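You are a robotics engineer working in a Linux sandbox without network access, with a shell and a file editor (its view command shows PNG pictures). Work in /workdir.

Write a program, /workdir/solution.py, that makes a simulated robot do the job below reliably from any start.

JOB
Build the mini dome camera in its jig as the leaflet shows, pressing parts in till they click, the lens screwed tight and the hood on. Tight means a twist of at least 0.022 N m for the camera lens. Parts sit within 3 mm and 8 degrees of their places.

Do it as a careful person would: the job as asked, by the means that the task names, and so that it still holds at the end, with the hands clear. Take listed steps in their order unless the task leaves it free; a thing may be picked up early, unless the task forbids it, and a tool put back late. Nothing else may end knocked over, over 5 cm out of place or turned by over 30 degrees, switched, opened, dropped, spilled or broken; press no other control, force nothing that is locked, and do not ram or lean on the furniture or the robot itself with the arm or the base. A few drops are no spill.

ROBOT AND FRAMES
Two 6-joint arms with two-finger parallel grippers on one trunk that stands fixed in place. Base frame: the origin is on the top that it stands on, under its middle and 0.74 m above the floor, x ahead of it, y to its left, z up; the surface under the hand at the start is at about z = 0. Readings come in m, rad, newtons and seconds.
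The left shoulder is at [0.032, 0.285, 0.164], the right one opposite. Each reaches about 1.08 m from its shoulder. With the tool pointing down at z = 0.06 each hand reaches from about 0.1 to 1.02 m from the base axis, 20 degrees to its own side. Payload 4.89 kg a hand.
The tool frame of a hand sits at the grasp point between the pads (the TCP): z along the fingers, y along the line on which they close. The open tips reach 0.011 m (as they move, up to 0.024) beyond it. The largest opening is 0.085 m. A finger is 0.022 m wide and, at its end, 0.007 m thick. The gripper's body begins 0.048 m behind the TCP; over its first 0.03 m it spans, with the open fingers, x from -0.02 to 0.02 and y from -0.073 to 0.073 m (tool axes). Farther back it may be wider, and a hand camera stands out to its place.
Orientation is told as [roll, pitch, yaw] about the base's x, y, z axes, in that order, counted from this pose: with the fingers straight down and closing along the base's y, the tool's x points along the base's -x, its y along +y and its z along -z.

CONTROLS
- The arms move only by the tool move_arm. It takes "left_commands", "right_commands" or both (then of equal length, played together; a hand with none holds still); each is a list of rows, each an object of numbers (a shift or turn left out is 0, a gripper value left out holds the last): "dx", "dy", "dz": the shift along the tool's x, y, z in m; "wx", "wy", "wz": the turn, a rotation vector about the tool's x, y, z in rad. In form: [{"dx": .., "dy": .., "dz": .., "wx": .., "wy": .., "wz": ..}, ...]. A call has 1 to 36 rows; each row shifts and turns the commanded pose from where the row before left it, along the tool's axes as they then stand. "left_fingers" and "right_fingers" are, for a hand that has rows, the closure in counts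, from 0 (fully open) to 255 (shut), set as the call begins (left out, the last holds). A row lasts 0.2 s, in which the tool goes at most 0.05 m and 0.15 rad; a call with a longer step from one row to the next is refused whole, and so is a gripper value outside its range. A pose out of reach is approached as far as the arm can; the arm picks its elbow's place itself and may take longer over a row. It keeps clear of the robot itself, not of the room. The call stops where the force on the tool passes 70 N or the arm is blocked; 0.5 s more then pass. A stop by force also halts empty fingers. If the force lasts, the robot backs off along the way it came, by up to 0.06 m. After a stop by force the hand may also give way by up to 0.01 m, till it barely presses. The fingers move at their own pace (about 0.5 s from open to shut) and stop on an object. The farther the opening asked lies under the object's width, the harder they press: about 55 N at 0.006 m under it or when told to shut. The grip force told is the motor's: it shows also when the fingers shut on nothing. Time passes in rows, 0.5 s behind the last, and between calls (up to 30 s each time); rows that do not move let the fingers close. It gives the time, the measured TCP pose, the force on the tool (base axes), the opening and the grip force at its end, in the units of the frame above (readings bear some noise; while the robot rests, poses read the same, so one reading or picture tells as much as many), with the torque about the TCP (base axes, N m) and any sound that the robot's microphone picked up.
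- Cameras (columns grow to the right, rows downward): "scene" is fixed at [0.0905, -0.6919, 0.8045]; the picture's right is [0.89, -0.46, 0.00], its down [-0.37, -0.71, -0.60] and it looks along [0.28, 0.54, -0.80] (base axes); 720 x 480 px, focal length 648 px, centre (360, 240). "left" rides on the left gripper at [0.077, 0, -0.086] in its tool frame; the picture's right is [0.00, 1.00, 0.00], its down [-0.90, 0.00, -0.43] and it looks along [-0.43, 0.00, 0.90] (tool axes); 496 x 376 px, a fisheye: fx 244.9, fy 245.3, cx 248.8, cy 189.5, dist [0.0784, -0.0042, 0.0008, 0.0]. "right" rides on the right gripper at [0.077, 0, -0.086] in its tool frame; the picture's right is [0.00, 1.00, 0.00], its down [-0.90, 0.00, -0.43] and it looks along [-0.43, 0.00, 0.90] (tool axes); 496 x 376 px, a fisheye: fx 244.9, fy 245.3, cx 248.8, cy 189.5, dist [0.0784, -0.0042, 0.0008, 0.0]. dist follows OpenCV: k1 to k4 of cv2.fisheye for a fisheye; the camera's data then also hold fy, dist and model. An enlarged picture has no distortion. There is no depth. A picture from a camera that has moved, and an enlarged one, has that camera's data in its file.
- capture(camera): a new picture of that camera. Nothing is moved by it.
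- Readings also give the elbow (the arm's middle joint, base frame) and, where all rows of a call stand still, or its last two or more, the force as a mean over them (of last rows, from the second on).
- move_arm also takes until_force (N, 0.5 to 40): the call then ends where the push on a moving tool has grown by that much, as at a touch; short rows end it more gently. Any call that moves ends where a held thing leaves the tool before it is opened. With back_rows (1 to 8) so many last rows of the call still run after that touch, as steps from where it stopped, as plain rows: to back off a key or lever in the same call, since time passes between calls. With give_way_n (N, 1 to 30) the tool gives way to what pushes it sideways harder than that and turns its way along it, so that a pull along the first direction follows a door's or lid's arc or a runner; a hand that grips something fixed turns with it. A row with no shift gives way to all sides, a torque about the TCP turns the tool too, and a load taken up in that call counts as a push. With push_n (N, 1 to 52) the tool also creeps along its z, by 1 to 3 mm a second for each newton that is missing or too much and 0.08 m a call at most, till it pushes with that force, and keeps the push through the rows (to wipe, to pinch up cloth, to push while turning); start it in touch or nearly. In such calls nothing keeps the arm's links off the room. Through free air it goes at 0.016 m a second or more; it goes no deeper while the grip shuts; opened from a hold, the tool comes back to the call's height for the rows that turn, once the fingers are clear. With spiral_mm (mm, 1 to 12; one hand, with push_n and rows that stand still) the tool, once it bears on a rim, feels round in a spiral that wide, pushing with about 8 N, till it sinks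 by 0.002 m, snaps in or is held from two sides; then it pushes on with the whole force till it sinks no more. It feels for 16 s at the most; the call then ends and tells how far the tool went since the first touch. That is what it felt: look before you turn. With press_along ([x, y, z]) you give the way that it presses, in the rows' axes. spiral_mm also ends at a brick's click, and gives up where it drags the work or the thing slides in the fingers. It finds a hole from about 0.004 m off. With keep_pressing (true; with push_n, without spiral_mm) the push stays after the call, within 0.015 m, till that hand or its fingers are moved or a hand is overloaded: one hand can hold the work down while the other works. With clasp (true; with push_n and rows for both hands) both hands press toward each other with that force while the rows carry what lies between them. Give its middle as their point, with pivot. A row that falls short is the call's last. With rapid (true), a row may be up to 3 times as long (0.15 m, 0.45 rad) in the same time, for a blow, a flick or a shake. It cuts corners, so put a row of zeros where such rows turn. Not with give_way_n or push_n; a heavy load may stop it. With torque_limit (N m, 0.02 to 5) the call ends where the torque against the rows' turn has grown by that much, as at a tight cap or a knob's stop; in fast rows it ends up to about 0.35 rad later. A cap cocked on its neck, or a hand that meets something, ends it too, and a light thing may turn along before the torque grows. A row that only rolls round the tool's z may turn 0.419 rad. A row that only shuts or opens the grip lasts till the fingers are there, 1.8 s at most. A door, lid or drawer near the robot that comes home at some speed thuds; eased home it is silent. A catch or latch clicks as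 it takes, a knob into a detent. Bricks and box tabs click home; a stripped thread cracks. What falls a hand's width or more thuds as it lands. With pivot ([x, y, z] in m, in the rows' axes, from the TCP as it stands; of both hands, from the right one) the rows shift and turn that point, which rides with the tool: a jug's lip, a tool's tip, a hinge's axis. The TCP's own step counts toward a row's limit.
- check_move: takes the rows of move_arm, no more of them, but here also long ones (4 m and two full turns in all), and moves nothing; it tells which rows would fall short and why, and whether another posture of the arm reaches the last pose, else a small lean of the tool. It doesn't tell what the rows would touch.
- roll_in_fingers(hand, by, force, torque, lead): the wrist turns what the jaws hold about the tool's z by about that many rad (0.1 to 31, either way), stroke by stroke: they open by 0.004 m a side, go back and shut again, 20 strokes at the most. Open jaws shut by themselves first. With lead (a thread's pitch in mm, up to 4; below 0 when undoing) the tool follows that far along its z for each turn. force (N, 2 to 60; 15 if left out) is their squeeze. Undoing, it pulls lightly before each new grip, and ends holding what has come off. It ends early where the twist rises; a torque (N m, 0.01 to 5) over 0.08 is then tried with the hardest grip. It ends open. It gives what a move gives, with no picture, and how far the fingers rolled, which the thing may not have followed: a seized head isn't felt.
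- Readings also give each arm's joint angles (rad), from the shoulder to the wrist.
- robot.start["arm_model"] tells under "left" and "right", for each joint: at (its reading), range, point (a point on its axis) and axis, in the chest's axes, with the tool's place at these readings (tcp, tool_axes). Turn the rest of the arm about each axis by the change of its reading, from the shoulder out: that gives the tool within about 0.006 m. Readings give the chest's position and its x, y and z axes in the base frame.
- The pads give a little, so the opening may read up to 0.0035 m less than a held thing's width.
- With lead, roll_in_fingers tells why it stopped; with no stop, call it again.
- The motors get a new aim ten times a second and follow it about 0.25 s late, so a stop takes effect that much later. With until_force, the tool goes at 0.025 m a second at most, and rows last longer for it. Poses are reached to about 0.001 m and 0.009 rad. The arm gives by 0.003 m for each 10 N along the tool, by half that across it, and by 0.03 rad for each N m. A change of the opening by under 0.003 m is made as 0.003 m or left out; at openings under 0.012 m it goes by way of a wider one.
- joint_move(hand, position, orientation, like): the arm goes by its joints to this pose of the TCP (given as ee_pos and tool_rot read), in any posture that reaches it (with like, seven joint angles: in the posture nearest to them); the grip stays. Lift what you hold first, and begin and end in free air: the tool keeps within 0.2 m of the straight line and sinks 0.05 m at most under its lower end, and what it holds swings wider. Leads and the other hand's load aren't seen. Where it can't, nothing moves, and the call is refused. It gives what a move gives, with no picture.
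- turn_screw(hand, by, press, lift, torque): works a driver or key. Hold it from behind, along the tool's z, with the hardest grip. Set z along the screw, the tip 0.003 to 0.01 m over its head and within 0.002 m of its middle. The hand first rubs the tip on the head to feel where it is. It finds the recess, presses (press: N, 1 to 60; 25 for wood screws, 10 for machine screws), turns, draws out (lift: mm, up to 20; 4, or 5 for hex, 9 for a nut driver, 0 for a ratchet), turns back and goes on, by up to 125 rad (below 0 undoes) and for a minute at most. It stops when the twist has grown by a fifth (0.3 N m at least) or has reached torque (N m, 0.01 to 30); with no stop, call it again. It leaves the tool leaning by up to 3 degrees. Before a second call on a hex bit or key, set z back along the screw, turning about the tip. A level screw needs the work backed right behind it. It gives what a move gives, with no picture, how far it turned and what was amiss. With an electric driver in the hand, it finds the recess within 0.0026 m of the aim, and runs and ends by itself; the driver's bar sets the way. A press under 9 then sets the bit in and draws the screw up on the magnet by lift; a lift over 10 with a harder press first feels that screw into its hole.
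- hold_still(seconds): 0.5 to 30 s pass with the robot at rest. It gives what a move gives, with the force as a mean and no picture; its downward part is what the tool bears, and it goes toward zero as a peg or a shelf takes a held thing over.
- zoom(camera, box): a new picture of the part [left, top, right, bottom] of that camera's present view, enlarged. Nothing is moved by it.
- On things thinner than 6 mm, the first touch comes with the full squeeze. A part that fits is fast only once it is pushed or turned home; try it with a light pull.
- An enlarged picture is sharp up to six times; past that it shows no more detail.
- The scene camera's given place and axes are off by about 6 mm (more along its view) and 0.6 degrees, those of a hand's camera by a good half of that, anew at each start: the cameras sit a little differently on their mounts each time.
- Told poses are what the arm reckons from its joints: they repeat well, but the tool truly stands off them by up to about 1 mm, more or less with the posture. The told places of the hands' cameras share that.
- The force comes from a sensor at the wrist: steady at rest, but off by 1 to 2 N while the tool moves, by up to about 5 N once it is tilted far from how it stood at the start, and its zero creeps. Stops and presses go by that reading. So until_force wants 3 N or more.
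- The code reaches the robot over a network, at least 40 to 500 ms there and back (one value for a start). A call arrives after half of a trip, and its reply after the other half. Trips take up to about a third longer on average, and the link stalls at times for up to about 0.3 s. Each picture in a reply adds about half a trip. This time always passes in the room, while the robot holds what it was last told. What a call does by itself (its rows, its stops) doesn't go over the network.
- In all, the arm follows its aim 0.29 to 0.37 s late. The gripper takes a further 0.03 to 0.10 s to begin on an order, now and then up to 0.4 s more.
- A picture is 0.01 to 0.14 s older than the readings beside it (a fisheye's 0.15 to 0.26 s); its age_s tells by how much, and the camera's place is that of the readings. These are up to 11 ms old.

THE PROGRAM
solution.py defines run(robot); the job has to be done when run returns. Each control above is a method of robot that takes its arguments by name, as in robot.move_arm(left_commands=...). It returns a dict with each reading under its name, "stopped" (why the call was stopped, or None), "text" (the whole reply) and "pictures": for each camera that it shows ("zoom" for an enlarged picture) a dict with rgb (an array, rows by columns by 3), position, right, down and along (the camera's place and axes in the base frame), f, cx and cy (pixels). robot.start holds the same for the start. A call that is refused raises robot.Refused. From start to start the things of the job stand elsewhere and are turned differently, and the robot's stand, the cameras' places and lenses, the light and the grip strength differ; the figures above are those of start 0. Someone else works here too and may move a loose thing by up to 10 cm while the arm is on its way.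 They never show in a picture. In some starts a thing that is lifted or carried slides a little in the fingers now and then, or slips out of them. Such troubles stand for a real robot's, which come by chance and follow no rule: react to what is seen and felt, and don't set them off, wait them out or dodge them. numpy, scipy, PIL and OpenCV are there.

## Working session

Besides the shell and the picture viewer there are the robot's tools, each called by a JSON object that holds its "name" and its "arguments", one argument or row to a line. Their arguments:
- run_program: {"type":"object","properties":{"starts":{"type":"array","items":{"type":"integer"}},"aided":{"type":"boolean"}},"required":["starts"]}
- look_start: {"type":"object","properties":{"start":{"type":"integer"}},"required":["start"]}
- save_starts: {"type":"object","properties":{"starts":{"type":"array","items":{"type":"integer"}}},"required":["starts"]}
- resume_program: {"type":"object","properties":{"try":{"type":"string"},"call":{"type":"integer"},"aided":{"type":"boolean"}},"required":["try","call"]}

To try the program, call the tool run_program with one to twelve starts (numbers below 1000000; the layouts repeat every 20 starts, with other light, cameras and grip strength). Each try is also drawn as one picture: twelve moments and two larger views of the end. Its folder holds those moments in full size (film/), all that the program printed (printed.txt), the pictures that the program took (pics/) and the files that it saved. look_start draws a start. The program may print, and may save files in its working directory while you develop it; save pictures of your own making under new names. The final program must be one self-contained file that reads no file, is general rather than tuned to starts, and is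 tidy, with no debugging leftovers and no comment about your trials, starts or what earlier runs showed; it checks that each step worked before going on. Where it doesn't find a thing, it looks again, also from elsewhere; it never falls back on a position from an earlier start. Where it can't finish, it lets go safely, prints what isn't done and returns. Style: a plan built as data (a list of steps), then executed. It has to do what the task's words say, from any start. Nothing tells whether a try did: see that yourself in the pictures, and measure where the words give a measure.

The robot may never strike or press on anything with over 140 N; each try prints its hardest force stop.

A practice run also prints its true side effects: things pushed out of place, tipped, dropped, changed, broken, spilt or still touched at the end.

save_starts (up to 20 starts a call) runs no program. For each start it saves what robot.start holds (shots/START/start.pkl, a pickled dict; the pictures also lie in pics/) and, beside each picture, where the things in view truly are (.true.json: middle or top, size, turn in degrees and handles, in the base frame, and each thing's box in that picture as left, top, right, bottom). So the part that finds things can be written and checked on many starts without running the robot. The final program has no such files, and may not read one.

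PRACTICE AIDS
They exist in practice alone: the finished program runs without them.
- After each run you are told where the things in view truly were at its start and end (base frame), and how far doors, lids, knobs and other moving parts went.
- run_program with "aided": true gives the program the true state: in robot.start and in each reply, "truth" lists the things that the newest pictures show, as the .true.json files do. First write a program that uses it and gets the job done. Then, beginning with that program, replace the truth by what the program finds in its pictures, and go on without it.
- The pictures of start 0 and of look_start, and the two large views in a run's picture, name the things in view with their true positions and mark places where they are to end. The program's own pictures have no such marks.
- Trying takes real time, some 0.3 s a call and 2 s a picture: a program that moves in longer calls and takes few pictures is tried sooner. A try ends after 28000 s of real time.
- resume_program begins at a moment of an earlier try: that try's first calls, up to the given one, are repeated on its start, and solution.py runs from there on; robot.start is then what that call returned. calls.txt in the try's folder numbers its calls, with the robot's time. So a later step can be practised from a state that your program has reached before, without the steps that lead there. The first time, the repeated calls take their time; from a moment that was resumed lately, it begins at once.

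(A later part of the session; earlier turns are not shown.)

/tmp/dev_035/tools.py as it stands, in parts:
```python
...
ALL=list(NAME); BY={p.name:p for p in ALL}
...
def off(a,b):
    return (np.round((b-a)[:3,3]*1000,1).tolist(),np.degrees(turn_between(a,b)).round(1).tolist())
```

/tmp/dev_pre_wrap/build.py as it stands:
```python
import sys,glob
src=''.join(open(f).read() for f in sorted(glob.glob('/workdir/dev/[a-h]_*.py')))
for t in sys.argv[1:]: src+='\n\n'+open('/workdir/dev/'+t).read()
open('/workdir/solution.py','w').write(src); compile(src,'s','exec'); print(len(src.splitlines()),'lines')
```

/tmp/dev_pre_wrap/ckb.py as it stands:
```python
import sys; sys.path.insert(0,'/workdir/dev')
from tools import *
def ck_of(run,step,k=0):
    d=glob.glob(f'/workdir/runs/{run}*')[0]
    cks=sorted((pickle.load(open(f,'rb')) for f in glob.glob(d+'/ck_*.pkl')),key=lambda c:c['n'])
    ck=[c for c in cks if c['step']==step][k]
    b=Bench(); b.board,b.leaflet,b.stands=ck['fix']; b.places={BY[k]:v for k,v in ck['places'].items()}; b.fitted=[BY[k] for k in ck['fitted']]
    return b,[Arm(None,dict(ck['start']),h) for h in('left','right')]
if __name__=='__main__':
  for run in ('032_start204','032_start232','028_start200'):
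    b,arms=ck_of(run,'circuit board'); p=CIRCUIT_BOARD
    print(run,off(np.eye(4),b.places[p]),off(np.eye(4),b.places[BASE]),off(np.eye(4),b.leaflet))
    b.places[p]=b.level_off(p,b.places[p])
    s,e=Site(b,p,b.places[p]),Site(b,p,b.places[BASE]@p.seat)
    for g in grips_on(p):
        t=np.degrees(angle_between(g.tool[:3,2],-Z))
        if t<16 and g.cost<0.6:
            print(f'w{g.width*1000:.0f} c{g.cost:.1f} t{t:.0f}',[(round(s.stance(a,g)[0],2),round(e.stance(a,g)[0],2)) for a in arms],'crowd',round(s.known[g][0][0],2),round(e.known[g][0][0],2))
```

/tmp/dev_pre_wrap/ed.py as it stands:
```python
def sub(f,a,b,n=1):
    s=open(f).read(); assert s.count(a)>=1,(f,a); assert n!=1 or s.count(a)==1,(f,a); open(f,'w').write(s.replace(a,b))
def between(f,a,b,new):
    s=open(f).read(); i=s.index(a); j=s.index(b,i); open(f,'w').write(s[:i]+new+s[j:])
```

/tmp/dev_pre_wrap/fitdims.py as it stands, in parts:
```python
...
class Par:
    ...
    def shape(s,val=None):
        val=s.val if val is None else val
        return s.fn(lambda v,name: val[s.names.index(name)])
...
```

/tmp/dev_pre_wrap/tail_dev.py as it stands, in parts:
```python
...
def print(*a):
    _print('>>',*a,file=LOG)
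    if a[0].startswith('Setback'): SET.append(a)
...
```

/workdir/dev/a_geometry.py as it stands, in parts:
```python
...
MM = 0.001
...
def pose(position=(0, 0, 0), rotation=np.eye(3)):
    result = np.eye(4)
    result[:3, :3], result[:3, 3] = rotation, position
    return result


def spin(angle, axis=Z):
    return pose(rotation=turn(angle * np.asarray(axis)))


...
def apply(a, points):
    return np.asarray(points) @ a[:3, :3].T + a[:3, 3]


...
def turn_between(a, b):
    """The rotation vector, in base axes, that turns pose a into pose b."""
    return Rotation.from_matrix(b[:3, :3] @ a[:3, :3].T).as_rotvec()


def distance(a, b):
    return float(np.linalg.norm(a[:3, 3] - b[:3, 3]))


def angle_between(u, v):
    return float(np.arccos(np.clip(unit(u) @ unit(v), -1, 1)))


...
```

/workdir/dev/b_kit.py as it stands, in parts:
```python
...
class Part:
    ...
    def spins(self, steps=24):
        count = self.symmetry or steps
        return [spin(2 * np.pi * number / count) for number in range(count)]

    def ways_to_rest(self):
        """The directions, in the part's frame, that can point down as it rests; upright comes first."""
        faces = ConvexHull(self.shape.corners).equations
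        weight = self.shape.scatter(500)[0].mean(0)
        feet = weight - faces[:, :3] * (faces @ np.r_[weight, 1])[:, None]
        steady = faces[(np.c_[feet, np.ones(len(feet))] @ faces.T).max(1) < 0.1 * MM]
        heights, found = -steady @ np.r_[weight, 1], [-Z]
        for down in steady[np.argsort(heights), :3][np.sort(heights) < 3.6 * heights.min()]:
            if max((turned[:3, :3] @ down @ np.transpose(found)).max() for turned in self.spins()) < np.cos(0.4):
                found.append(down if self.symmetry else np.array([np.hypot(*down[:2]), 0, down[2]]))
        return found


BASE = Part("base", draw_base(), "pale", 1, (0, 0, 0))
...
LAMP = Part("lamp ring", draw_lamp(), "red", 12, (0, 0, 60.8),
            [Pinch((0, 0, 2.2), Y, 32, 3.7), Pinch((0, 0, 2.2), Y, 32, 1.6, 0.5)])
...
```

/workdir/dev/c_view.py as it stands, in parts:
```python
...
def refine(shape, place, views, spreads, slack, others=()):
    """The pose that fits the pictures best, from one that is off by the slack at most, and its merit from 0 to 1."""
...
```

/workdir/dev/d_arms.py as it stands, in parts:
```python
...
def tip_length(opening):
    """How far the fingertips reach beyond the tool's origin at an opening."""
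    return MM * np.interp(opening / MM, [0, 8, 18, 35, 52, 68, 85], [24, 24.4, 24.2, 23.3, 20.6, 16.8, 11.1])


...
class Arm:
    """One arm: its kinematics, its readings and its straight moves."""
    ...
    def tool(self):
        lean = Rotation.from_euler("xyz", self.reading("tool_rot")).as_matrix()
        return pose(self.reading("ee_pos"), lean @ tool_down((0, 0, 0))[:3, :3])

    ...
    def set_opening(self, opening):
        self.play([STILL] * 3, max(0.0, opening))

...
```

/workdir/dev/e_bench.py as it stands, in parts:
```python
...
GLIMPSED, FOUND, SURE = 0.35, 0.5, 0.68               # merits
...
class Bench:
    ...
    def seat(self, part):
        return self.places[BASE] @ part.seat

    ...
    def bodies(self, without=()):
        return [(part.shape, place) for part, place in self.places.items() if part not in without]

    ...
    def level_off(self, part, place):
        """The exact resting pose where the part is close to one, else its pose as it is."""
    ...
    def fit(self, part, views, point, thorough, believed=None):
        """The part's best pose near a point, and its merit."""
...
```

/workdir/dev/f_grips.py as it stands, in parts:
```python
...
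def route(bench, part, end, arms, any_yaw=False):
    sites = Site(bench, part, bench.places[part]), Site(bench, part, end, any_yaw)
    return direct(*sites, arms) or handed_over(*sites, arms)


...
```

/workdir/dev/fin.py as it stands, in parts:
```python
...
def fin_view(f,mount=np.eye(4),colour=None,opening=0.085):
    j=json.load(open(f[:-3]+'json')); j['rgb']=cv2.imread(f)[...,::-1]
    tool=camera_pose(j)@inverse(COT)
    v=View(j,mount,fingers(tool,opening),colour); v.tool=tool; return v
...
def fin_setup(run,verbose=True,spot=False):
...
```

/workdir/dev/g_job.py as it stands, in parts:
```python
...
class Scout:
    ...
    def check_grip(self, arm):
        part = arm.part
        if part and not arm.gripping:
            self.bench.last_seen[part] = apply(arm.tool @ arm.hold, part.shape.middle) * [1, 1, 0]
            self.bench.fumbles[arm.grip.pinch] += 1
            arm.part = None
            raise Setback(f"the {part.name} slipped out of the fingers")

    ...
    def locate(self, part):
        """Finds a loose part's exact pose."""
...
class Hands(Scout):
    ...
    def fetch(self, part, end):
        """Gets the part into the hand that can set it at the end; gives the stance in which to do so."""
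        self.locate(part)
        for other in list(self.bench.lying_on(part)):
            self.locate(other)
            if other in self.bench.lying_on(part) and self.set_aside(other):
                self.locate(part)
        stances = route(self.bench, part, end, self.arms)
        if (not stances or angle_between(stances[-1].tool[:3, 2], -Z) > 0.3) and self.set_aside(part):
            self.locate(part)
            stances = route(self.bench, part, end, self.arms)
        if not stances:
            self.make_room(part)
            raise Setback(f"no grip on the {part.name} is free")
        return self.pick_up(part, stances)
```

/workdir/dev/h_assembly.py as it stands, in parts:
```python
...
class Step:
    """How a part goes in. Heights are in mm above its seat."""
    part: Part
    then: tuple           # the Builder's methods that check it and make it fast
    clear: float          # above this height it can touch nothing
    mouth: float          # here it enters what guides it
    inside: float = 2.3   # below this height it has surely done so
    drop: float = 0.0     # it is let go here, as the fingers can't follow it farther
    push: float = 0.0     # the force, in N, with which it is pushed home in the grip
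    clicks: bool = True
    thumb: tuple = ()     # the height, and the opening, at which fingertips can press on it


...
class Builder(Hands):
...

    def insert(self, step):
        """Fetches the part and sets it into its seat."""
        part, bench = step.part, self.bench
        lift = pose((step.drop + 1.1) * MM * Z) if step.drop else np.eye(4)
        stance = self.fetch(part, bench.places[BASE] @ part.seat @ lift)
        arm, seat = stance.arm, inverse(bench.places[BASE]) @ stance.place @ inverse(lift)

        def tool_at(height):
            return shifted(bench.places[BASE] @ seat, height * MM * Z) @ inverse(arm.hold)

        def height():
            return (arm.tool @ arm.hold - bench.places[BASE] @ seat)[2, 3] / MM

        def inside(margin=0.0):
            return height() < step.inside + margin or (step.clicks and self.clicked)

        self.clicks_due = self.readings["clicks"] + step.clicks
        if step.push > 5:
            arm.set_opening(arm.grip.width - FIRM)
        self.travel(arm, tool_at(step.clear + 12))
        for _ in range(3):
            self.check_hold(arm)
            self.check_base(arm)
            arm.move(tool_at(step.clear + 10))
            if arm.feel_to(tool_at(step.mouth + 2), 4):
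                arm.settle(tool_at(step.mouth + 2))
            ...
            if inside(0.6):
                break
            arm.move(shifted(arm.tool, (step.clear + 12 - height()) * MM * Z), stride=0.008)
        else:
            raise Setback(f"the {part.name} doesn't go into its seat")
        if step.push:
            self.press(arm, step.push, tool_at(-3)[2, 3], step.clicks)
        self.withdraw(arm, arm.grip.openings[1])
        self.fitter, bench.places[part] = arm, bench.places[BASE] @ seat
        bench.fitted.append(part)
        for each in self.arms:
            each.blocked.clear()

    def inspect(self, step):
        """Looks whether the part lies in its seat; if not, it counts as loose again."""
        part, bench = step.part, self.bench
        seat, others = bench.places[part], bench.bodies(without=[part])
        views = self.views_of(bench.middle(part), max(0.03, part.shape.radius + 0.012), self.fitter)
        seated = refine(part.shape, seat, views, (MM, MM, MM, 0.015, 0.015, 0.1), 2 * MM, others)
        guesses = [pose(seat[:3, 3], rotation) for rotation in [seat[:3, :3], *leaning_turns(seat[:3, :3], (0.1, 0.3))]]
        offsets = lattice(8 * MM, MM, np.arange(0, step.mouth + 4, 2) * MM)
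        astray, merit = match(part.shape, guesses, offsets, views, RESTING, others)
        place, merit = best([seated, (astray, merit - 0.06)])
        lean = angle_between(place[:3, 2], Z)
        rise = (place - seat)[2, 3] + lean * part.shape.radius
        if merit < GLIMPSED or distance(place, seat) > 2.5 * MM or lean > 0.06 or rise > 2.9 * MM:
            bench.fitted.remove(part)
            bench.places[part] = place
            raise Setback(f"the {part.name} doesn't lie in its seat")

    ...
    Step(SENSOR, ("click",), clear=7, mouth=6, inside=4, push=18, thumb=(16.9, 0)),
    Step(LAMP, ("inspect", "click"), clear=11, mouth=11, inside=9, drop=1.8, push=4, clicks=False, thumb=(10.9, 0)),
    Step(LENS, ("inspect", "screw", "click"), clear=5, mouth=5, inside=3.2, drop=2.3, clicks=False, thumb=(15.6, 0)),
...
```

```bash
cd /workdir/dev; export OMP_NUM_THREADS=1 OPENBLAS_NUM_THREADS=1
cat > e.py <<'EOF'
from ed import *
sub('g_job.py','''        """Gets the part into the hand that can set it at the end; gives the stance in which to do so."""
        self.locate(part)
''','''        """Gets a located part into the hand that can set it at the end; gives the stance in which to do so."""
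''')
sub('b_kit.py','''    def ways_to_rest(self):''','''    def sits_in(self, seat, place):
        """Whether the part, at a place, is in a seat, or is about to click into it."""
        lean = angle_between(place[:3, 2], Z)
        return distance(place, seat) < 2.5 * MM and lean < 0.06 and (place - seat)[2, 3] + lean * self.shape.radius < 2.9 * MM

    def ways_to_rest(self):''')
sub('b_kit.py','''        return distance(place, seat) < 2.5 * MM and lean < 0.06 and (place - seat)[2, 3] + lean * self.shape.radius < 2.9 * MM
''','''        rise = (place - seat)[2, 3] + lean * self.shape.radius
        return distance(place, seat) < 2.5 * MM and lean < 0.06 and rise < 2.9 * MM
''')
sub('h_assembly.py','''        lean = angle_between(place[:3, 2], Z)
        rise = (place - seat)[2, 3] + lean * part.shape.radius
        if merit < GLIMPSED or distance(place, seat) > 2.5 * MM or lean > 0.06 or rise > 2.9 * MM:
''','''        if merit < GLIMPSED or not part.sits_in(seat, place):
''')
sub('h_assembly.py','''    def insert(self, step):
        """Fetches the part and sets it into its seat."""
        part, bench = step.part, self.bench
''','''    def insert(self, step):
        """Finds the part and sets it into its seat, unless it has slipped squarely into it."""
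        part, bench = step.part, self.bench
        slipped = part in bench.lifted and part not in bench.places
        self.locate(part)
        place = bench.places[part]
        seats = [seat for seat in bench.seat(part) @ np.array(part.spins(36))
                 if slipped and part.sits_in(seat, place) and abs(turn_between(seat, place)[2]) < 0.1]
        bench.places[part] = seats[0] if seats else self.set_in(step)
        bench.fitted.append(part)
        for arm in self.arms:
            arm.blocked.clear()

    def set_in(self, step):
        """Fetches the part, lowers it into its seat and lets go; gives its pose there."""
        part, bench = step.part, self.bench
''')
sub('h_assembly.py','self.fetch(part, bench.places[BASE] @ part.seat @ lift)','self.fetch(part, bench.seat(part) @ lift)')
sub('h_assembly.py','''        self.clicks_due = self.readings["clicks"] + step.clicks
''','''        self.fitter, self.clicks_due = arm, self.readings["clicks"] + step.clicks
''')
sub('h_assembly.py','''        self.fitter, bench.places[part] = arm, bench.places[BASE] @ seat
        bench.fitted.append(part)
        for each in self.arms:
            each.blocked.clear()
''','''        return bench.places[BASE] @ seat
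''')
EOF
python3 e.py
cat > tail_seat.py <<'EOF'
START=int(os.getcwd().split('start')[-1])
DROPS={}
if 600<=START<700:
    DROPS={p:(k//2+START//2)%2 for k,p in enumerate(ALL[1:]) if k%2==START%2}; LIMIT[:]=3000,13
def let_fall(arm):
    del DROPS[arm.part]; log('DROP',arm.part.name); arm.set_opening(arm.grip.width+.005)
_hold=_B.check_hold
def check_hold(self,arm):
    if STAGE[-1]=='insert' and DROPS.get(arm.part)==0: let_fall(arm)
    return _hold(self,arm)
_B.check_hold=check_hold
_settle=Arm.settle
def settle(self,goal):
    _settle(self,goal)
    if STAGE[-1]=='insert' and DROPS.get(self.part)==1: let_fall(self); H[0].check_grip(self)
Arm.settle=settle
EOF
cat > r.py <<'EOF'
from fin import *
b,P,M,C=fin_setup('042_start508',spot=True)
for p in ALL[1:9]: b.places[p]=b.seat(p); b.fitted.append(p)
b.places.pop(LAMP); b.lifted={LAMP}
for h in ('left','right'):
    vs=[fin_view(P[k],M[h],C[h]) for k in (381,383)]
    pl,m=b.fit(LAMP,vs,apply(b.seat(LAMP),LAMP.shape.middle),True); print(h,off(b.seat(LAMP),pl),m, off(b.seat(LAMP),b.level_off(LAMP,pl)))
b.places[LAMP]=b.level_off(LAMP,pl)
import ckb
_,arms=ckb.ck_of('033_start245','lamp ring',0)
st=route(b,LAMP,b.seat(LAMP)@pose(2.9*MM*Z),arms)
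print(st and [(s.arm.side,s.grip.pinch.depth,round(s.grip.cost,2),np.round(apply(s.tool,tip_length(s.grip.width)*Z)*1000,1),round(angle_between(s.tool[:3,2],-Z),2)) for s in st])
EOF
python3 r.py; grep -c . ../runs/042_start508/calls.txt; sed -n 369,377p ../runs/042_start508/calls.txt
```

```text
042_start508 find 0.25 (0.74) right 0.01 (1.00) left 0.07 (1.00) board -0.06 [ 0.2 -0.5 -0.3] leaflet -0.86
left ([6.2, -3.3, -4.2], [-0.3, 2.4, 0.8]) 0.45399783206465927 ([6.2, -3.3, -4.2], [-0.3, 2.4, 0.8])
right ([0.9, 1.5, -0.2], [0.2, -0.1, 15.8]) 0.7287401738938145 ([0.9, 1.4, 0.0], [0.0, 0.0, 15.8])
None
728
369 908.4 s zoom
370 910.4 s move_arm
371 912.4 s move_arm
372 914.4 s move_arm
373 917.2 s move_arm
374 920.1 s move_arm
375 922.1 s move_arm
376 925.2 s move_arm
377 925.6 s zoom
```

```bash
cd /workdir/dev; export OMP_NUM_THREADS=1 OPENBLAS_NUM_THREADS=1
cat > e.py <<'EOF'
from ed import *
sub('h_assembly.py','abs(turn_between(seat, place)[2]) < 0.1]','abs(turn_between(seat, place)[2]) < step.play]')
sub('h_assembly.py','''    clicks: bool = True
''','''    play: float = 0.1     # how far it may be turned in its seat, in rad
    clicks: bool = True
''')
sub('h_assembly.py','''    Step(LAMP, ("inspect", "click"), clear=11, mouth=11, inside=9, drop=1.8, push=4, clicks=False, thumb=(10.9, 0)),''',
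'''    Step(LAMP, ("inspect", "click"), clear=11, mouth=11, inside=9, drop=1.8, push=4, play=0.27, clicks=False,
         thumb=(10.9, 0)),''')
EOF
python3 e.py
cat >> r.py <<'EOF'
for yaw in (0,30):
    seat=b.seat(LAMP)@spin(np.radians(yaw)); r=refine(LAMP.shape,seat,vs,(MM,MM,MM,.015,.015,.1),2*MM,b.bodies(without=[LAMP])); print(off(seat,r[0]),r[1],LAMP.sits_in(seat,r[0]))
EOF
python3 r.py | tail -2; python3 build.py tail_dev.py tail_seat.py
```

```text
([0.8, 1.4, -0.2], [0.1, -0.1, 0.8]) 0.615081906718794 True
([0.8, 1.4, -0.2], [0.1, -0.2, 0.7]) 0.6155954514132074 True
2062 lines
```

{"name": "run_program", "arguments": {
  "starts": [600,601,602,603,605,608,614,615],
  "aided": true
}}

```text
start 600: the program ran to its end; ended at 1788 s after 859 calls; force stops 0; side effects: none; picture: runs/043_start600/film.png
truly, at the start (base frame, m): sealing ring middle [0.37, 0.165, 0.018], turned -90.0 degrees; infrared lamp ring middle [0.35, -0.3, 0.021], turned -90.0 degrees; dome liner middle [0.207, -0.402, 0.022], turned -11.0 degrees; round circuit board middle [0.37, 0.03, 0.025], turned -70.0 degrees; power module middle [0.286, 0.027, 0.011], turned -129.0 degrees; speaker middle [0.446, 0.152, 0.015], turned -68.0 degrees; microphone middle [0.232, 0.214, 0.012], turned 84.0 degrees; pan ring middle [0.276, -0.233, 0.024], turned 28.0 degrees; camera eyeball middle [0.331, -0.401, 0.022], turned -95.0 degrees; image sensor middle [0.407, -0.239, 0.017], turned 89.0 degrees; camera lens middle [0.439, -0.205, 0.016], turned 151.0 degrees; mini dome hood middle [0.39, -0.12, 0.047], turned -90.0 degrees; dome leaflet middle [0.574, -0.107, 0.133], turned -89.0 degrees; dome kit board middle [0.305, -0.12, 0.011], turned -90.0 degrees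; mini dome base middle [0.252, -0.12, 0.024], turned -90.0 degrees
truly, at the end (base frame, m): sealing ring middle [0.245, -0.119, 0.02], turned -98.0 degrees; infrared lamp ring middle [0.246, -0.119, 0.072], turned -2.0 degrees; dome liner middle [0.245, -0.119, 0.054], turned 18.0 degrees; round circuit board middle [0.245, -0.119, 0.029], turned -92.0 degrees; power module middle [0.244, -0.153, 0.032], turned 88.0 degrees; speaker middle [0.247, -0.086, 0.03], turned -122.0 degrees; microphone middle [0.27, -0.097, 0.031], turned -166.0 degrees; pan ring middle [0.245, -0.119, 0.05], turned 87.0 degrees; camera eyeball middle [0.245, -0.119, 0.055], turned 87.0 degrees; image sensor middle [0.245, -0.119, 0.072], turned 88.0 degrees; camera lens middle [0.245, -0.119, 0.082], turned 145.0 degrees; mini dome hood middle [0.245, -0.119, 0.06], turned -101.0 degrees
Setback: the sealing ring slipped out of the fingers. Setback: the microphone slipped out of the fingers. Setback: the power module slipped out of the fingers. Setback: the eyeball slipped out of the fingers. Setback: the lamp ring slipped out of the fingers. Setback: no grip on the lamp ring is free. Setback: the lamp ring slipped out of the fingers. The lens is tight, at a twist of 0.040 N m. Setback: the liner slipped out of the fingers. fitted 12

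start 601: the program ran to its end; ended at 1720 s after 838 calls; force stops 0; side effects: none; picture: runs/043_start601/film.png
truly, at the start (base frame, m): sealing ring middle [0.37, 0.265, 0.018], turned -90.0 degrees; infrared lamp ring middle [0.35, -0.2, 0.021], turned -90.0 degrees; dome liner middle [0.426, -0.344, 0.022], turned 57.0 degrees; round circuit board middle [0.407, 0.095, 0.021], turned 7.0 degrees; power module middle [0.463, 0.239, 0.009], turned 3.0 degrees; speaker middle [0.295, -0.176, 0.015], turned 162.0 degrees; microphone middle [0.295, 0.177, 0.012], turned -137.0 degrees; pan ring middle [0.434, -0.255, 0.024], turned 179.0 degrees; camera eyeball middle [0.264, -0.287, 0.022], turned 36.0 degrees; image sensor middle [0.377, -0.142, 0.017], turned 90.0 degrees; camera lens middle [0.438, -0.099, 0.016], turned 81.0 degrees; mini dome hood middle [0.39, -0.02, 0.047], turned -90.0 degrees; dome leaflet middle [0.57, -0.02, 0.133], turned -90.0 degrees; dome kit board middle [0.305, -0.02, 0.011], turned -90.0 degrees; mini dome base middle [0.252, -0.02, 0.024], turned -90.0 degrees
truly, at the end (base frame, m): sealing ring middle [0.246, -0.019, 0.02], turned -99.0 degrees; infrared lamp ring middle [0.246, -0.019, 0.072], turned -64.0 degrees; dome liner middle [0.246, -0.019, 0.054], turned 98.0 degrees; round circuit board middle [0.245, -0.019, 0.029], turned -92.0 degrees; power module middle [0.244, -0.053, 0.032], turned 87.0 degrees; speaker middle [0.246, 0.014, 0.03], turned 162.0 degrees; microphone middle [0.269, 0.003, 0.031], turned -166.0 degrees; pan ring middle [0.245, -0.019, 0.05], turned 85.0 degrees; camera eyeball middle [0.245, -0.019, 0.055], turned 86.0 degrees; image sensor middle [0.245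, -0.019, 0.072], turned 87.0 degrees; camera lens middle [0.245, -0.019, 0.082], turned 65.0 degrees; mini dome hood middle [0.245, -0.019, 0.06], turned -99.0 degrees
Setback: the circuit board slipped out of the fingers. Setback: the speaker slipped out of the fingers. Setback: the pan ring slipped out of the fingers. Setback: the image sensor slipped out of the fingers. Setback: the lens slipped out of the fingers. The lens is tight, at a twist of 0.039 N m. Setback: the hood slipped out of the fingers. fitted 12

start 602: the program ran to its end; ended at 1682 s after 837 calls; force stops 0; side effects: none; picture: runs/043_start602/film.png
truly, at the start (base frame, m): sealing ring middle [0.42, 0.212, 0.027], turned -90.0 degrees; infrared lamp ring middle [0.4, -0.25, 0.021], turned -90.0 degrees; dome liner middle [0.322, -0.388, 0.022], turned 75.0 degrees; round circuit board middle [0.409, 0.129, 0.023], turned -169.0 degrees; power module middle [0.387, 0.304, 0.003], turned -11.0 degrees; speaker middle [0.52, 0.218, 0.007], turned 123.0 degrees; microphone middle [0.296, 0.191, 0.012], turned -29.0 degrees; pan ring middle [0.444, -0.417, 0.024], turned -172.0 degrees; camera eyeball middle [0.334, -0.253, 0.022], turned -153.0 degrees; image sensor middle [0.482, -0.144, 0.017], turned 178.0 degrees; camera lens middle [0.438, -0.16, 0.016], turned 62.0 degrees; mini dome hood middle [0.44, -0.07, 0.047], turned -90.0 degrees; dome leaflet middle [0.62, -0.072, 0.133], turned -90.0 degrees; dome kit board middle [0.355, -0.07, 0.011], turned -90.0 degrees; mini dome base middle [0.302, -0.07, 0.024], turned -90.0 degrees; teal t-shirt middle [0.371, 0.614, 0.046], its own corners (two of the hem, then the upper outer ends) [[0.414, 0.712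, 0.002], [0.395, 0.68, 0.001], [0.331, 0.711, 0.031], [0.345, 0.71, 0.004]], the middle of its top edge [0.349, 0.555, 0.079], 12% lying open
truly, at the end (base frame, m): sealing ring middle [0.295, -0.069, 0.02], turned -143.0 degrees; infrared lamp ring middle [0.295, -0.069, 0.072], turned -92.0 degrees; dome liner middle [0.295, -0.069, 0.054], turned -12.0 degrees; round circuit board middle [0.295, -0.069, 0.029], turned -92.0 degrees; power module middle [0.294, -0.103, 0.032], turned -92.0 degrees; speaker middle [0.296, -0.036, 0.03], turned 120.0 degrees; microphone middle [0.319, -0.046, 0.031], turned 162.0 degrees; pan ring middle [0.295, -0.069, 0.05], turned -92.0 degrees; camera eyeball middle [0.295, -0.069, 0.055], turned -91.0 degrees; image sensor middle [0.295, -0.069, 0.072], turned 179.0 degrees; camera lens middle [0.295, -0.069, 0.082], turned 56.0 degrees; mini dome hood middle [0.295, -0.069, 0.06], turned -100.0 degrees
Setback: the sealing ring slipped out of the fingers. Setback: the microphone slipped out of the fingers. Setback: the power module slipped out of the fingers. Setback: the eyeball slipped out of the fingers. Setback: the lamp ring slipped out of the fingers. Setback: the lamp ring slipped out of the fingers. The lens is tight, at a twist of 0.046 N m. Setback: the liner slipped out of the fingers. fitted 12

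start 603: the program ran to its end; ended at 1761 s after 813 calls; force stops 0; side effects: none; picture: runs/043_start603/film.png
truly, at the start (base frame, m): sealing ring middle [0.37, 0.163, 0.028], turned -90.0 degrees; infrared lamp ring middle [0.35, -0.3, 0.021], turned -90.0 degrees; dome liner middle [0.293, -0.424, 0.022], turned 116.0 degrees; round circuit board middle [0.388, 0.081, 0.023], turned -157.0 degrees; power module middle [0.253, -0.023, 0.011], turned 106.0 degrees; speaker middle [0.25, 0.105, 0.015], turned -121.0 degrees; microphone middle [0.262, 0.011, 0.012], turned 73.0 degrees; pan ring middle [0.275, -0.246, 0.024], turned -116.0 degrees; camera eyeball middle [0.402, -0.417, 0.022], turned -31.0 degrees; image sensor middle [0.444, -0.197, 0.017], turned -67.0 degrees; camera lens middle [0.402, -0.249, 0.016], turned 37.0 degrees; mini dome hood middle [0.39, -0.12, 0.047], turned -90.0 degrees; dome leaflet middle [0.57, -0.12, 0.133], turned -90.0 degrees; dome kit board middle [0.305, -0.12, 0.011], turned -90.0 degrees; mini dome base middle [0.252, -0.12, 0.024], turned -90.0 degrees
truly, at the end (base frame, m): sealing ring middle [0.246, -0.12, 0.02], turned -120.0 degrees; infrared lamp ring middle [0.246, -0.12, 0.072], turned -77.0 degrees; dome liner middle [0.246, -0.12, 0.054], turned 154.0 degrees; round circuit board middle [0.246, -0.12, 0.029], turned -90.0 degrees; power module middle [0.246, -0.154, 0.032], turned 90.0 degrees; speaker middle [0.246, -0.087, 0.03], turned -170.0 degrees; microphone middle [0.269, -0.097, 0.031], turned 162.0 degrees; pan ring middle [0.246, -0.12, 0.05], turned -90.0 degrees; camera eyeball middle [0.246, -0.12, 0.055], turned 90.0 degrees; image sensor middle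 [0.246, -0.12, 0.072], turned -90.0 degrees; camera lens middle [0.246, -0.12, 0.082], turned 100.0 degrees; mini dome hood middle [0.246, -0.12, 0.06], turned -99.0 degrees
Setback: the circuit board slipped out of the fingers. Setback: the speaker slipped out of the fingers. Setback: the pan ring slipped out of the fingers. Setback: the image sensor slipped out of the fingers. Setback: the lens slipped out of the fingers. The lens is tight, at a twist of 0.030 N m. Setback: the hood slipped out of the fingers. fitted 12

start 605: the program ran to its end; ended at 1497 s after 774 calls; force stops 0; side effects: none; picture: runs/043_start605/film.png
truly, at the start (base frame, m): sealing ring middle [0.42, 0.215, 0.018], turned -90.0 degrees; infrared lamp ring middle [0.4, -0.25, 0.021], turned -90.0 degrees; dome liner middle [0.326, -0.35, 0.022], turned -78.0 degrees; round circuit board middle [0.42, 0.08, 0.025], turned -70.0 degrees; power module middle [0.52, 0.259, 0.003], turned -166.0 degrees; speaker middle [0.291, 0.076, 0.015], turned 6.0 degrees; microphone middle [0.313, 0.243, 0.012], turned -172.0 degrees; pan ring middle [0.305, -0.195, 0.024], turned -75.0 degrees; camera eyeball middle [0.484, -0.314, 0.022], turned 70.0 degrees; image sensor middle [0.49, -0.258, 0.017], turned -53.0 degrees; camera lens middle [0.493, 0.003, 0.016], turned 93.0 degrees; mini dome hood middle [0.446, -0.091, 0.047], turned 66.0 degrees; dome leaflet middle [0.629, -0.04, 0.133], turned -91.0 degrees; dome kit board middle [0.355, -0.07, 0.011], turned -90.0 degrees; mini dome base middle [0.302, -0.07, 0.024], turned -90.0 degrees; teal t-shirt middle [0.371, 0.614, 0.046], its own corners (two of the hem, then the upper outer ends) [[0.414, 0.712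, 0.002], [0.395, 0.68, 0.001], [0.331, 0.71, 0.031], [0.346, 0.71, 0.004]], the middle of its top edge [0.35, 0.555, 0.079], 12% lying open
truly, at the end (base frame, m): sealing ring middle [0.295, -0.07, 0.02], turned -95.0 degrees; infrared lamp ring middle [0.294, -0.07, 0.072], turned -123.0 degrees; dome liner middle [0.295, -0.069, 0.054], turned -37.0 degrees; round circuit board middle [0.295, -0.069, 0.029], turned -91.0 degrees; power module middle [0.294, -0.103, 0.032], turned 88.0 degrees; speaker middle [0.296, -0.036, 0.03], turned -6.0 degrees; microphone middle [0.319, -0.047, 0.031], turned 166.0 degrees; pan ring middle [0.295, -0.069, 0.05], turned -96.0 degrees; camera eyeball middle [0.295, -0.069, 0.055], turned 84.0 degrees; image sensor middle [0.295, -0.069, 0.072], turned -96.0 degrees; camera lens middle [0.295, -0.069, 0.082], turned 82.0 degrees; mini dome hood middle [0.295, -0.069, 0.06], turned 61.0 degrees
Setback: the circuit board slipped out of the fingers. Setback: the speaker slipped out of the fingers. Setback: the pan ring slipped out of the fingers. Setback: the image sensor slipped out of the fingers. Setback: the lens slipped out of the fingers. The lens is tight, at a twist of 0.039 N m. Setback: the hood slipped out of the fingers. fitted 12

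start 608: the program ran to its end; ended at 1618 s after 788 calls; force stops 0; side effects: none; picture: runs/043_start608/film.png
truly, at the start (base frame, m): sealing ring middle [0.42, 0.262, 0.028], turned -90.0 degrees; infrared lamp ring middle [0.4, -0.2, 0.021], turned -90.0 degrees; dome liner middle [0.416, -0.343, 0.022], turned 88.0 degrees; round circuit board middle [0.415, 0.19, 0.023], turned 111.0 degrees; power module middle [0.284, 0.125, 0.011], turned 39.0 degrees; speaker middle [0.331, 0.057, 0.015], turned 9.0 degrees; microphone middle [0.272, 0.31, 0.012], turned 122.0 degrees; pan ring middle [0.502, -0.321, 0.024], turned 135.0 degrees; camera eyeball middle [0.26, -0.29, 0.022], turned 33.0 degrees; image sensor middle [0.451, -0.199, 0.017], turned -72.0 degrees; camera lens middle [0.386, -0.107, 0.016], turned 63.0 degrees; mini dome hood middle [0.423, 0.033, 0.047], turned 3.0 degrees; dome leaflet middle [0.628, -0.016, 0.133], turned -91.0 degrees; dome kit board middle [0.355, -0.02, 0.011], turned -90.0 degrees; mini dome base middle [0.302, -0.02, 0.024], turned -90.0 degrees; teal t-shirt middle [0.371, 0.664, 0.046], its own corners (two of the hem, then the upper outer ends) [[0.414, 0.762, 0.002], [0.395, 0.73, 0.001], [0.331, 0.76, 0.031], [0.346, 0.76, 0.004]], the middle of its top edge [0.35, 0.605, 0.079], 12% lying open
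truly, at the end (base frame, m): sealing ring middle [0.296, -0.02, 0.02], turned -97.0 degrees; infrared lamp ring middle [0.296, -0.02, 0.072], turned -32.0 degrees; dome liner middle [0.295, -0.02, 0.054], turned 132.0 degrees; round circuit board middle [0.296, -0.02, 0.029], turned -90.0 degrees; power module middle [0.296, -0.054, 0.032], turned 90.0 degrees; speaker middle [0.296, 0.013, 0.03], turned 7.0 degrees; microphone middle [0.319, 0.003, 0.031], turned -59.0 degrees; pan ring middle [0.296, -0.02, 0.05], turned 89.0 degrees; camera eyeball middle [0.296, -0.02, 0.055], turned 89.0 degrees; image sensor middle [0.296, -0.02, 0.072], turned -91.0 degrees; camera lens middle [0.296, -0.02, 0.082], turned 55.0 degrees; mini dome hood middle [0.296, -0.02, 0.06], turned -4.0 degrees
Setback: the sealing ring slipped out of the fingers. Setback: the microphone slipped out of the fingers. Setback: the power module slipped out of the fingers. Setback: the eyeball slipped out of the fingers. Setback: the lamp ring slipped out of the fingers. The lens is tight, at a twist of 0.046 N m. Setback: the liner slipped out of the fingers. fitted 12

start 614: the program ran to its end; ended at 1810 s after 811 calls; force stops 0; side effects: none; picture: runs/043_start614/film.png
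truly, at the start (base frame, m): sealing ring middle [0.369, 0.264, 0.024], turned -89.0 degrees; infrared lamp ring middle [0.35, -0.2, 0.021], turned -90.0 degrees; dome liner middle [0.32, -0.327, 0.022], turned 15.0 degrees; round circuit board middle [0.353, 0.198, 0.02], turned -105.0 degrees; power module middle [0.281, 0.23, 0.011], turned -164.0 degrees; speaker middle [0.442, 0.297, 0.015], turned -10.0 degrees; microphone middle [0.261, 0.129, 0.012], turned -103.0 degrees; pan ring middle [0.444, -0.291, 0.024], turned -28.0 degrees; camera eyeball middle [0.275, -0.189, 0.022], turned -33.0 degrees; image sensor middle [0.433, -0.099, 0.017], turned 15.0 degrees; camera lens middle [0.449, -0.212, 0.016], turned 26.0 degrees; mini dome hood middle [0.39, -0.02, 0.047], turned -90.0 degrees; dome leaflet middle [0.574, -0.016, 0.133], turned -91.0 degrees; teal t-shirt middle [0.321, 0.664, 0.046], its own corners (two of the hem, then the upper outer ends) [[0.364, 0.762, 0.002], [0.345, 0.73, 0.001], [0.281, 0.761, 0.031], [0.295, 0.76, 0.004]], the middle of its top edge [0.299, 0.605, 0.079], 12% lying open; dome kit board middle [0.305, -0.02, 0.011], turned -90.0 degrees; mini dome base middle [0.252, -0.02, 0.024], turned -90.0 degrees
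truly, at the end (base frame, m): sealing ring middle [0.246, -0.02, 0.02], turned -96.0 degrees; infrared lamp ring middle [0.246, -0.02, 0.072], turned -121.0 degrees; dome liner middle [0.246, -0.02, 0.054], turned 46.0 degrees; round circuit board middle [0.246, -0.02, 0.029], turned -91.0 degrees; power module middle [0.245, -0.054, 0.032], turned 88.0 degrees; speaker middle [0.246, 0.013, 0.03], turned -13.0 degrees; microphone middle [0.269, 0.003, 0.031], turned 154.0 degrees; pan ring middle [0.246, -0.02, 0.05], turned -91.0 degrees; camera eyeball middle [0.246, -0.02, 0.055], turned 89.0 degrees; image sensor middle [0.246, -0.02, 0.072], turned 0.0 degrees; camera lens middle [0.246, -0.02, 0.082], turned 23.0 degrees; mini dome hood middle [0.246, -0.02, 0.06], turned -96.0 degrees
Setback: the sealing ring slipped out of the fingers. Setback: the microphone slipped out of the fingers. Setback: the power module slipped out of the fingers. Setback: the eyeball slipped out of the fingers. Setback: the lamp ring slipped out of the fingers. The lens is tight, at a twist of 0.037 N m. Setback: the liner slipped out of the fingers. fitted 12

start 615: the program ran to its end; ended at 1947 s after 860 calls; force stops 0; side effects: none; picture: runs/043_start615/film.png
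truly, at the start (base frame, m): sealing ring middle [0.37, 0.265, 0.018], turned -90.0 degrees; infrared lamp ring middle [0.35, -0.2, 0.021], turned -90.0 degrees; dome liner middle [0.397, -0.299, 0.022], turned 44.0 degrees; round circuit board middle [0.406, 0.182, 0.02], turned 0.0 degrees; power module middle [0.245, 0.192, 0.011], turned 116.0 degrees; speaker middle [0.211, 0.288, 0.015], turned 156.0 degrees; microphone middle [0.448, 0.284, 0.012], turned 134.0 degrees; pan ring middle [0.297, -0.131, 0.024], turned 45.0 degrees; camera eyeball middle [0.286, -0.29, 0.022], turned -156.0 degrees; image sensor middle [0.439, -0.195, 0.017], turned -5.0 degrees; camera lens middle [0.387, -0.117, 0.016], turned -159.0 degrees; mini dome hood middle [0.39, -0.02, 0.047], turned -90.0 degrees; dome leaflet middle [0.57, -0.02, 0.133], turned -90.0 degrees; dome kit board middle [0.305, -0.02, 0.011], turned -90.0 degrees; mini dome base middle [0.252, -0.02, 0.024], turned -90.0 degrees
truly, at the end (base frame, m): sealing ring middle [0.245, -0.019, 0.02], turned -96.0 degrees; infrared lamp ring middle [0.245, -0.02, 0.072], turned -33.0 degrees; dome liner middle [0.246, -0.02, 0.054], turned 80.0 degrees; round circuit board middle [0.245, -0.019, 0.029], turned -91.0 degrees; power module middle [0.244, -0.053, 0.032], turned 89.0 degrees; speaker middle [0.245, 0.014, 0.03], turned 135.0 degrees; microphone middle [0.269, 0.003, 0.031], turned -161.0 degrees; pan ring middle [0.245, -0.019, 0.05], turned 87.0 degrees; camera eyeball middle [0.245, -0.019, 0.055], turned -93.0 degrees; image sensor middle [0.245, -0.019, 0.072], turned 177.0 degrees; camera lens middle [0.245, -0.019, 0.082], turned -171.0 degrees; mini dome hood middle [0.245, -0.019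, 0.06], turned -100.0 degrees
Setback: the circuit board slipped out of the fingers. Setback: the speaker slipped out of the fingers. Setback: the pan ring slipped out of the fingers. Setback: the image sensor slipped out of the fingers. Setback: the lens slipped out of the fingers. The lens is tight, at a twist of 0.036 N m. Setback: the hood slipped out of the fingers. fitted 12
```

```bash
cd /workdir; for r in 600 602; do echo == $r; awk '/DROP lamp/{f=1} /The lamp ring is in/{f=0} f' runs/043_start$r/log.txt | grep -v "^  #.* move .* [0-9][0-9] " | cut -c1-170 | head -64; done
```

```text
== 600
DROP lamp ring
  #444 1032s move r 3 fingers=144 p[242.3, -121.3, 116.0] F[-0.4, 1.2, 1.6] Tz-0.02 w37.1 g0 
  #445 look right
>> Setback: the lamp ring slipped out of the fingers.
CHECKPOINT lamp ring 445
INSERT lamp ring
SEARCH lamp ring
  #446 1035s move r 9 fingers=0 p[176.2, -119.9, 271.2] F[0.5, 1.6, 0.4] Tz-0.07 w84.7 g0 
  #447 look right
  #449 look right
IDENTIFY lamp ring
  #451 look right
  #453 look right
   fit lamp ring ([246.1, -120.6, 72.3], [0.0, 0.0, 1.0]) 0.78 truth ([246.0, -120.0, 72.0], 0.0, 0)
INSPECT lamp ring
  #455 look right
  #457 look right
   inspect refine lamp ring [0.6, -0.2, 0.1] [0.0, -0.0, 0.4] 0.78
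   inspect match lamp ring [0.6, -0.2, 0.1] [0.0, -0.0, 0.4] 0.78
CLICK lamp ring
   TRUE lamp ring ([246.0, -120.0, 72.0], 0.0, 0) base ([253.0, -120.0, 24.0], -91.0, 0)
== 602
DROP lamp ring
  #405 936s move r 3 fingers=144 p[294.6, -68.8, 105.5] F[0.0, 0.1, 0.4] Tz0.0 w37.2 g0 
>> Setback: the lamp ring slipped out of the fingers.
CHECKPOINT lamp ring 405
INSERT lamp ring
SEARCH lamp ring
  #406 938s move r 9 fingers=0 p[225.6, -69.4, 271.4] F[0.3, -0.1, -0.3] Tz-0.02 w85.2 g0 
  #407 look right
  #409 look right
IDENTIFY lamp ring
  #411 look right
  #413 look right
   fit lamp ring ([295.0, -69.0, 72.4], [-0.02, -0.02, 1.0]) 0.71 truth ([295.0, -69.0, 72.0], -89.0, 0)
INSPECT lamp ring
  #415 look right
  #417 look right
   inspect refine lamp ring [-0.2, 0.1, 0.3] [-0.1, 0.0, 0.1] 0.79
   inspect match lamp ring [-0.2, 0.1, 0.3] [-0.2, 0.0, 0.1] 0.79
CLICK lamp ring
   TRUE lamp ring ([295.0, -69.0, 72.0], -89.0, 0) base ([302.0, -69.0, 24.0], -89.0, 0)
```

```bash
cd /workdir; for r in 601 603 605 615; do echo == $r; grep -h "TRUE pan\|TRUE eyeb\|TRUE image\|TRUE lamp" runs/043_start$r/log.txt | cut -c1-120; awk '/DROP pan/{f=1} /The pan ring is in/{f=0} f' runs/043_start$r/log.txt | grep "fit pan\|TAKE\|CLICK\|snap" | cut -c1-170 | head; done
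```

```text
== 601
   TRUE pan ring ([245.0, -20.0, 50.0], 88.0, 0) base ([252.0, -20.0, 24.0], -91.0, 0)
   TRUE eyeball ([245.0, -19.0, 55.0], 90.0, 0) base ([252.0, -20.0, 24.0], -90.0, 0)
   TRUE image sensor ([245.0, -19.0, 72.0], 91.0, 0) base ([252.0, -19.0, 24.0], -90.0, 0)
   TRUE lamp ring ([245.0, -20.0, 72.0], -60.0, 0) base ([252.0, -19.0, 24.0], -90.0, 0)
   fit pan ring ([244.3, -20.2, 50.9], [-0.0, 0.0, 1.0]) 0.74 truth ([244.0, -20.0, 51.0], 88.0, 0)
CLICK pan ring
  #331 803s move r 3  p[245.4, -20.2, 64.0] F[-1.8, -3.5, 23.6] Tz0.01 w0.0 g44 || heard: snap
== 603
   TRUE pan ring ([245.0, -120.0, 50.0], -89.0, 0) base ([252.0, -120.0, 24.0], -90.0, 0)
   TRUE eyeball ([245.0, -120.0, 55.0], 91.0, 0) base ([252.0, -120.0, 24.0], -90.0, 0)
   TRUE image sensor ([246.0, -120.0, 72.0], -89.0, 0) base ([253.0, -120.0, 24.0], -90.0, 0)
   TRUE lamp ring ([245.0, -119.0, 72.0], -89.0, 0) base ([253.0, -120.0, 24.0], -90.0, 0)
   fit pan ring ([246.0, -119.0, 50.6], [0.0, 0.0, 1.0]) 0.77 truth ([246.0, -119.0, 51.0], -89.0, 0)
CLICK pan ring
  #302 764s move r 3  p[246.2, -119.7, 63.6] F[-3.4, -3.2, 31.2] Tz0.0 w0.0 g50 || heard: snap
== 605
   TRUE pan ring ([295.0, -70.0, 50.0], -89.0, 0) base ([302.0, -70.0, 24.0], -90.0, 0)
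   TRUE eyeball ([295.0, -71.0, 55.0], 85.0, 0) base ([302.0, -71.0, 24.0], -92.0, 0)
   TRUE image sensor ([295.0, -70.0, 72.0], -95.0, 0) base ([302.0, -71.0, 24.0], -92.0, 0)
   TRUE lamp ring ([295.0, -71.0, 72.0], -122.0, 0) base ([302.0, -71.0, 24.0], -92.0, 0)
   fit pan ring ([294.8, -70.3, 50.9], [0.0, 0.0, 1.0]) 0.71 truth ([295.0, -71.0, 51.0], -89.0, 0)
CLICK pan ring
  #262 582s move r 3  p[295.0, -69.8, 63.9] F[-2.3, -2.5, 29.9] Tz0.02 w0.0 g33 || heard: snap
== 615
   TRUE pan ring ([245.0, -20.0, 50.0], 90.0, 0) base ([252.0, -20.0, 24.0], -90.0, 0)
   TRUE eyeball ([246.0, -20.0, 55.0], -90.0, 0) base ([253.0, -20.0, 24.0], -90.0, 0)
   TRUE image sensor ([246.0, -20.0, 72.0], 180.0, 0) base ([253.0, -20.0, 24.0], -90.0, 0)
   TRUE lamp ring ([246.0, -20.0, 72.0], -30.0, 0) base ([253.0, -20.0, 24.0], -90.0, 0)
   fit pan ring ([245.0, -20.2, 50.6], [0.0, 0.0, 1.0]) 0.68 truth ([245.0, -20.0, 51.0], 89.0, 0)
CLICK pan ring
  #301 772s move r 3  p[245.2, -20.1, 64.0] F[-1.9, -1.5, 37.1] Tz-0.01 w0.0 g39 || heard: snap
```

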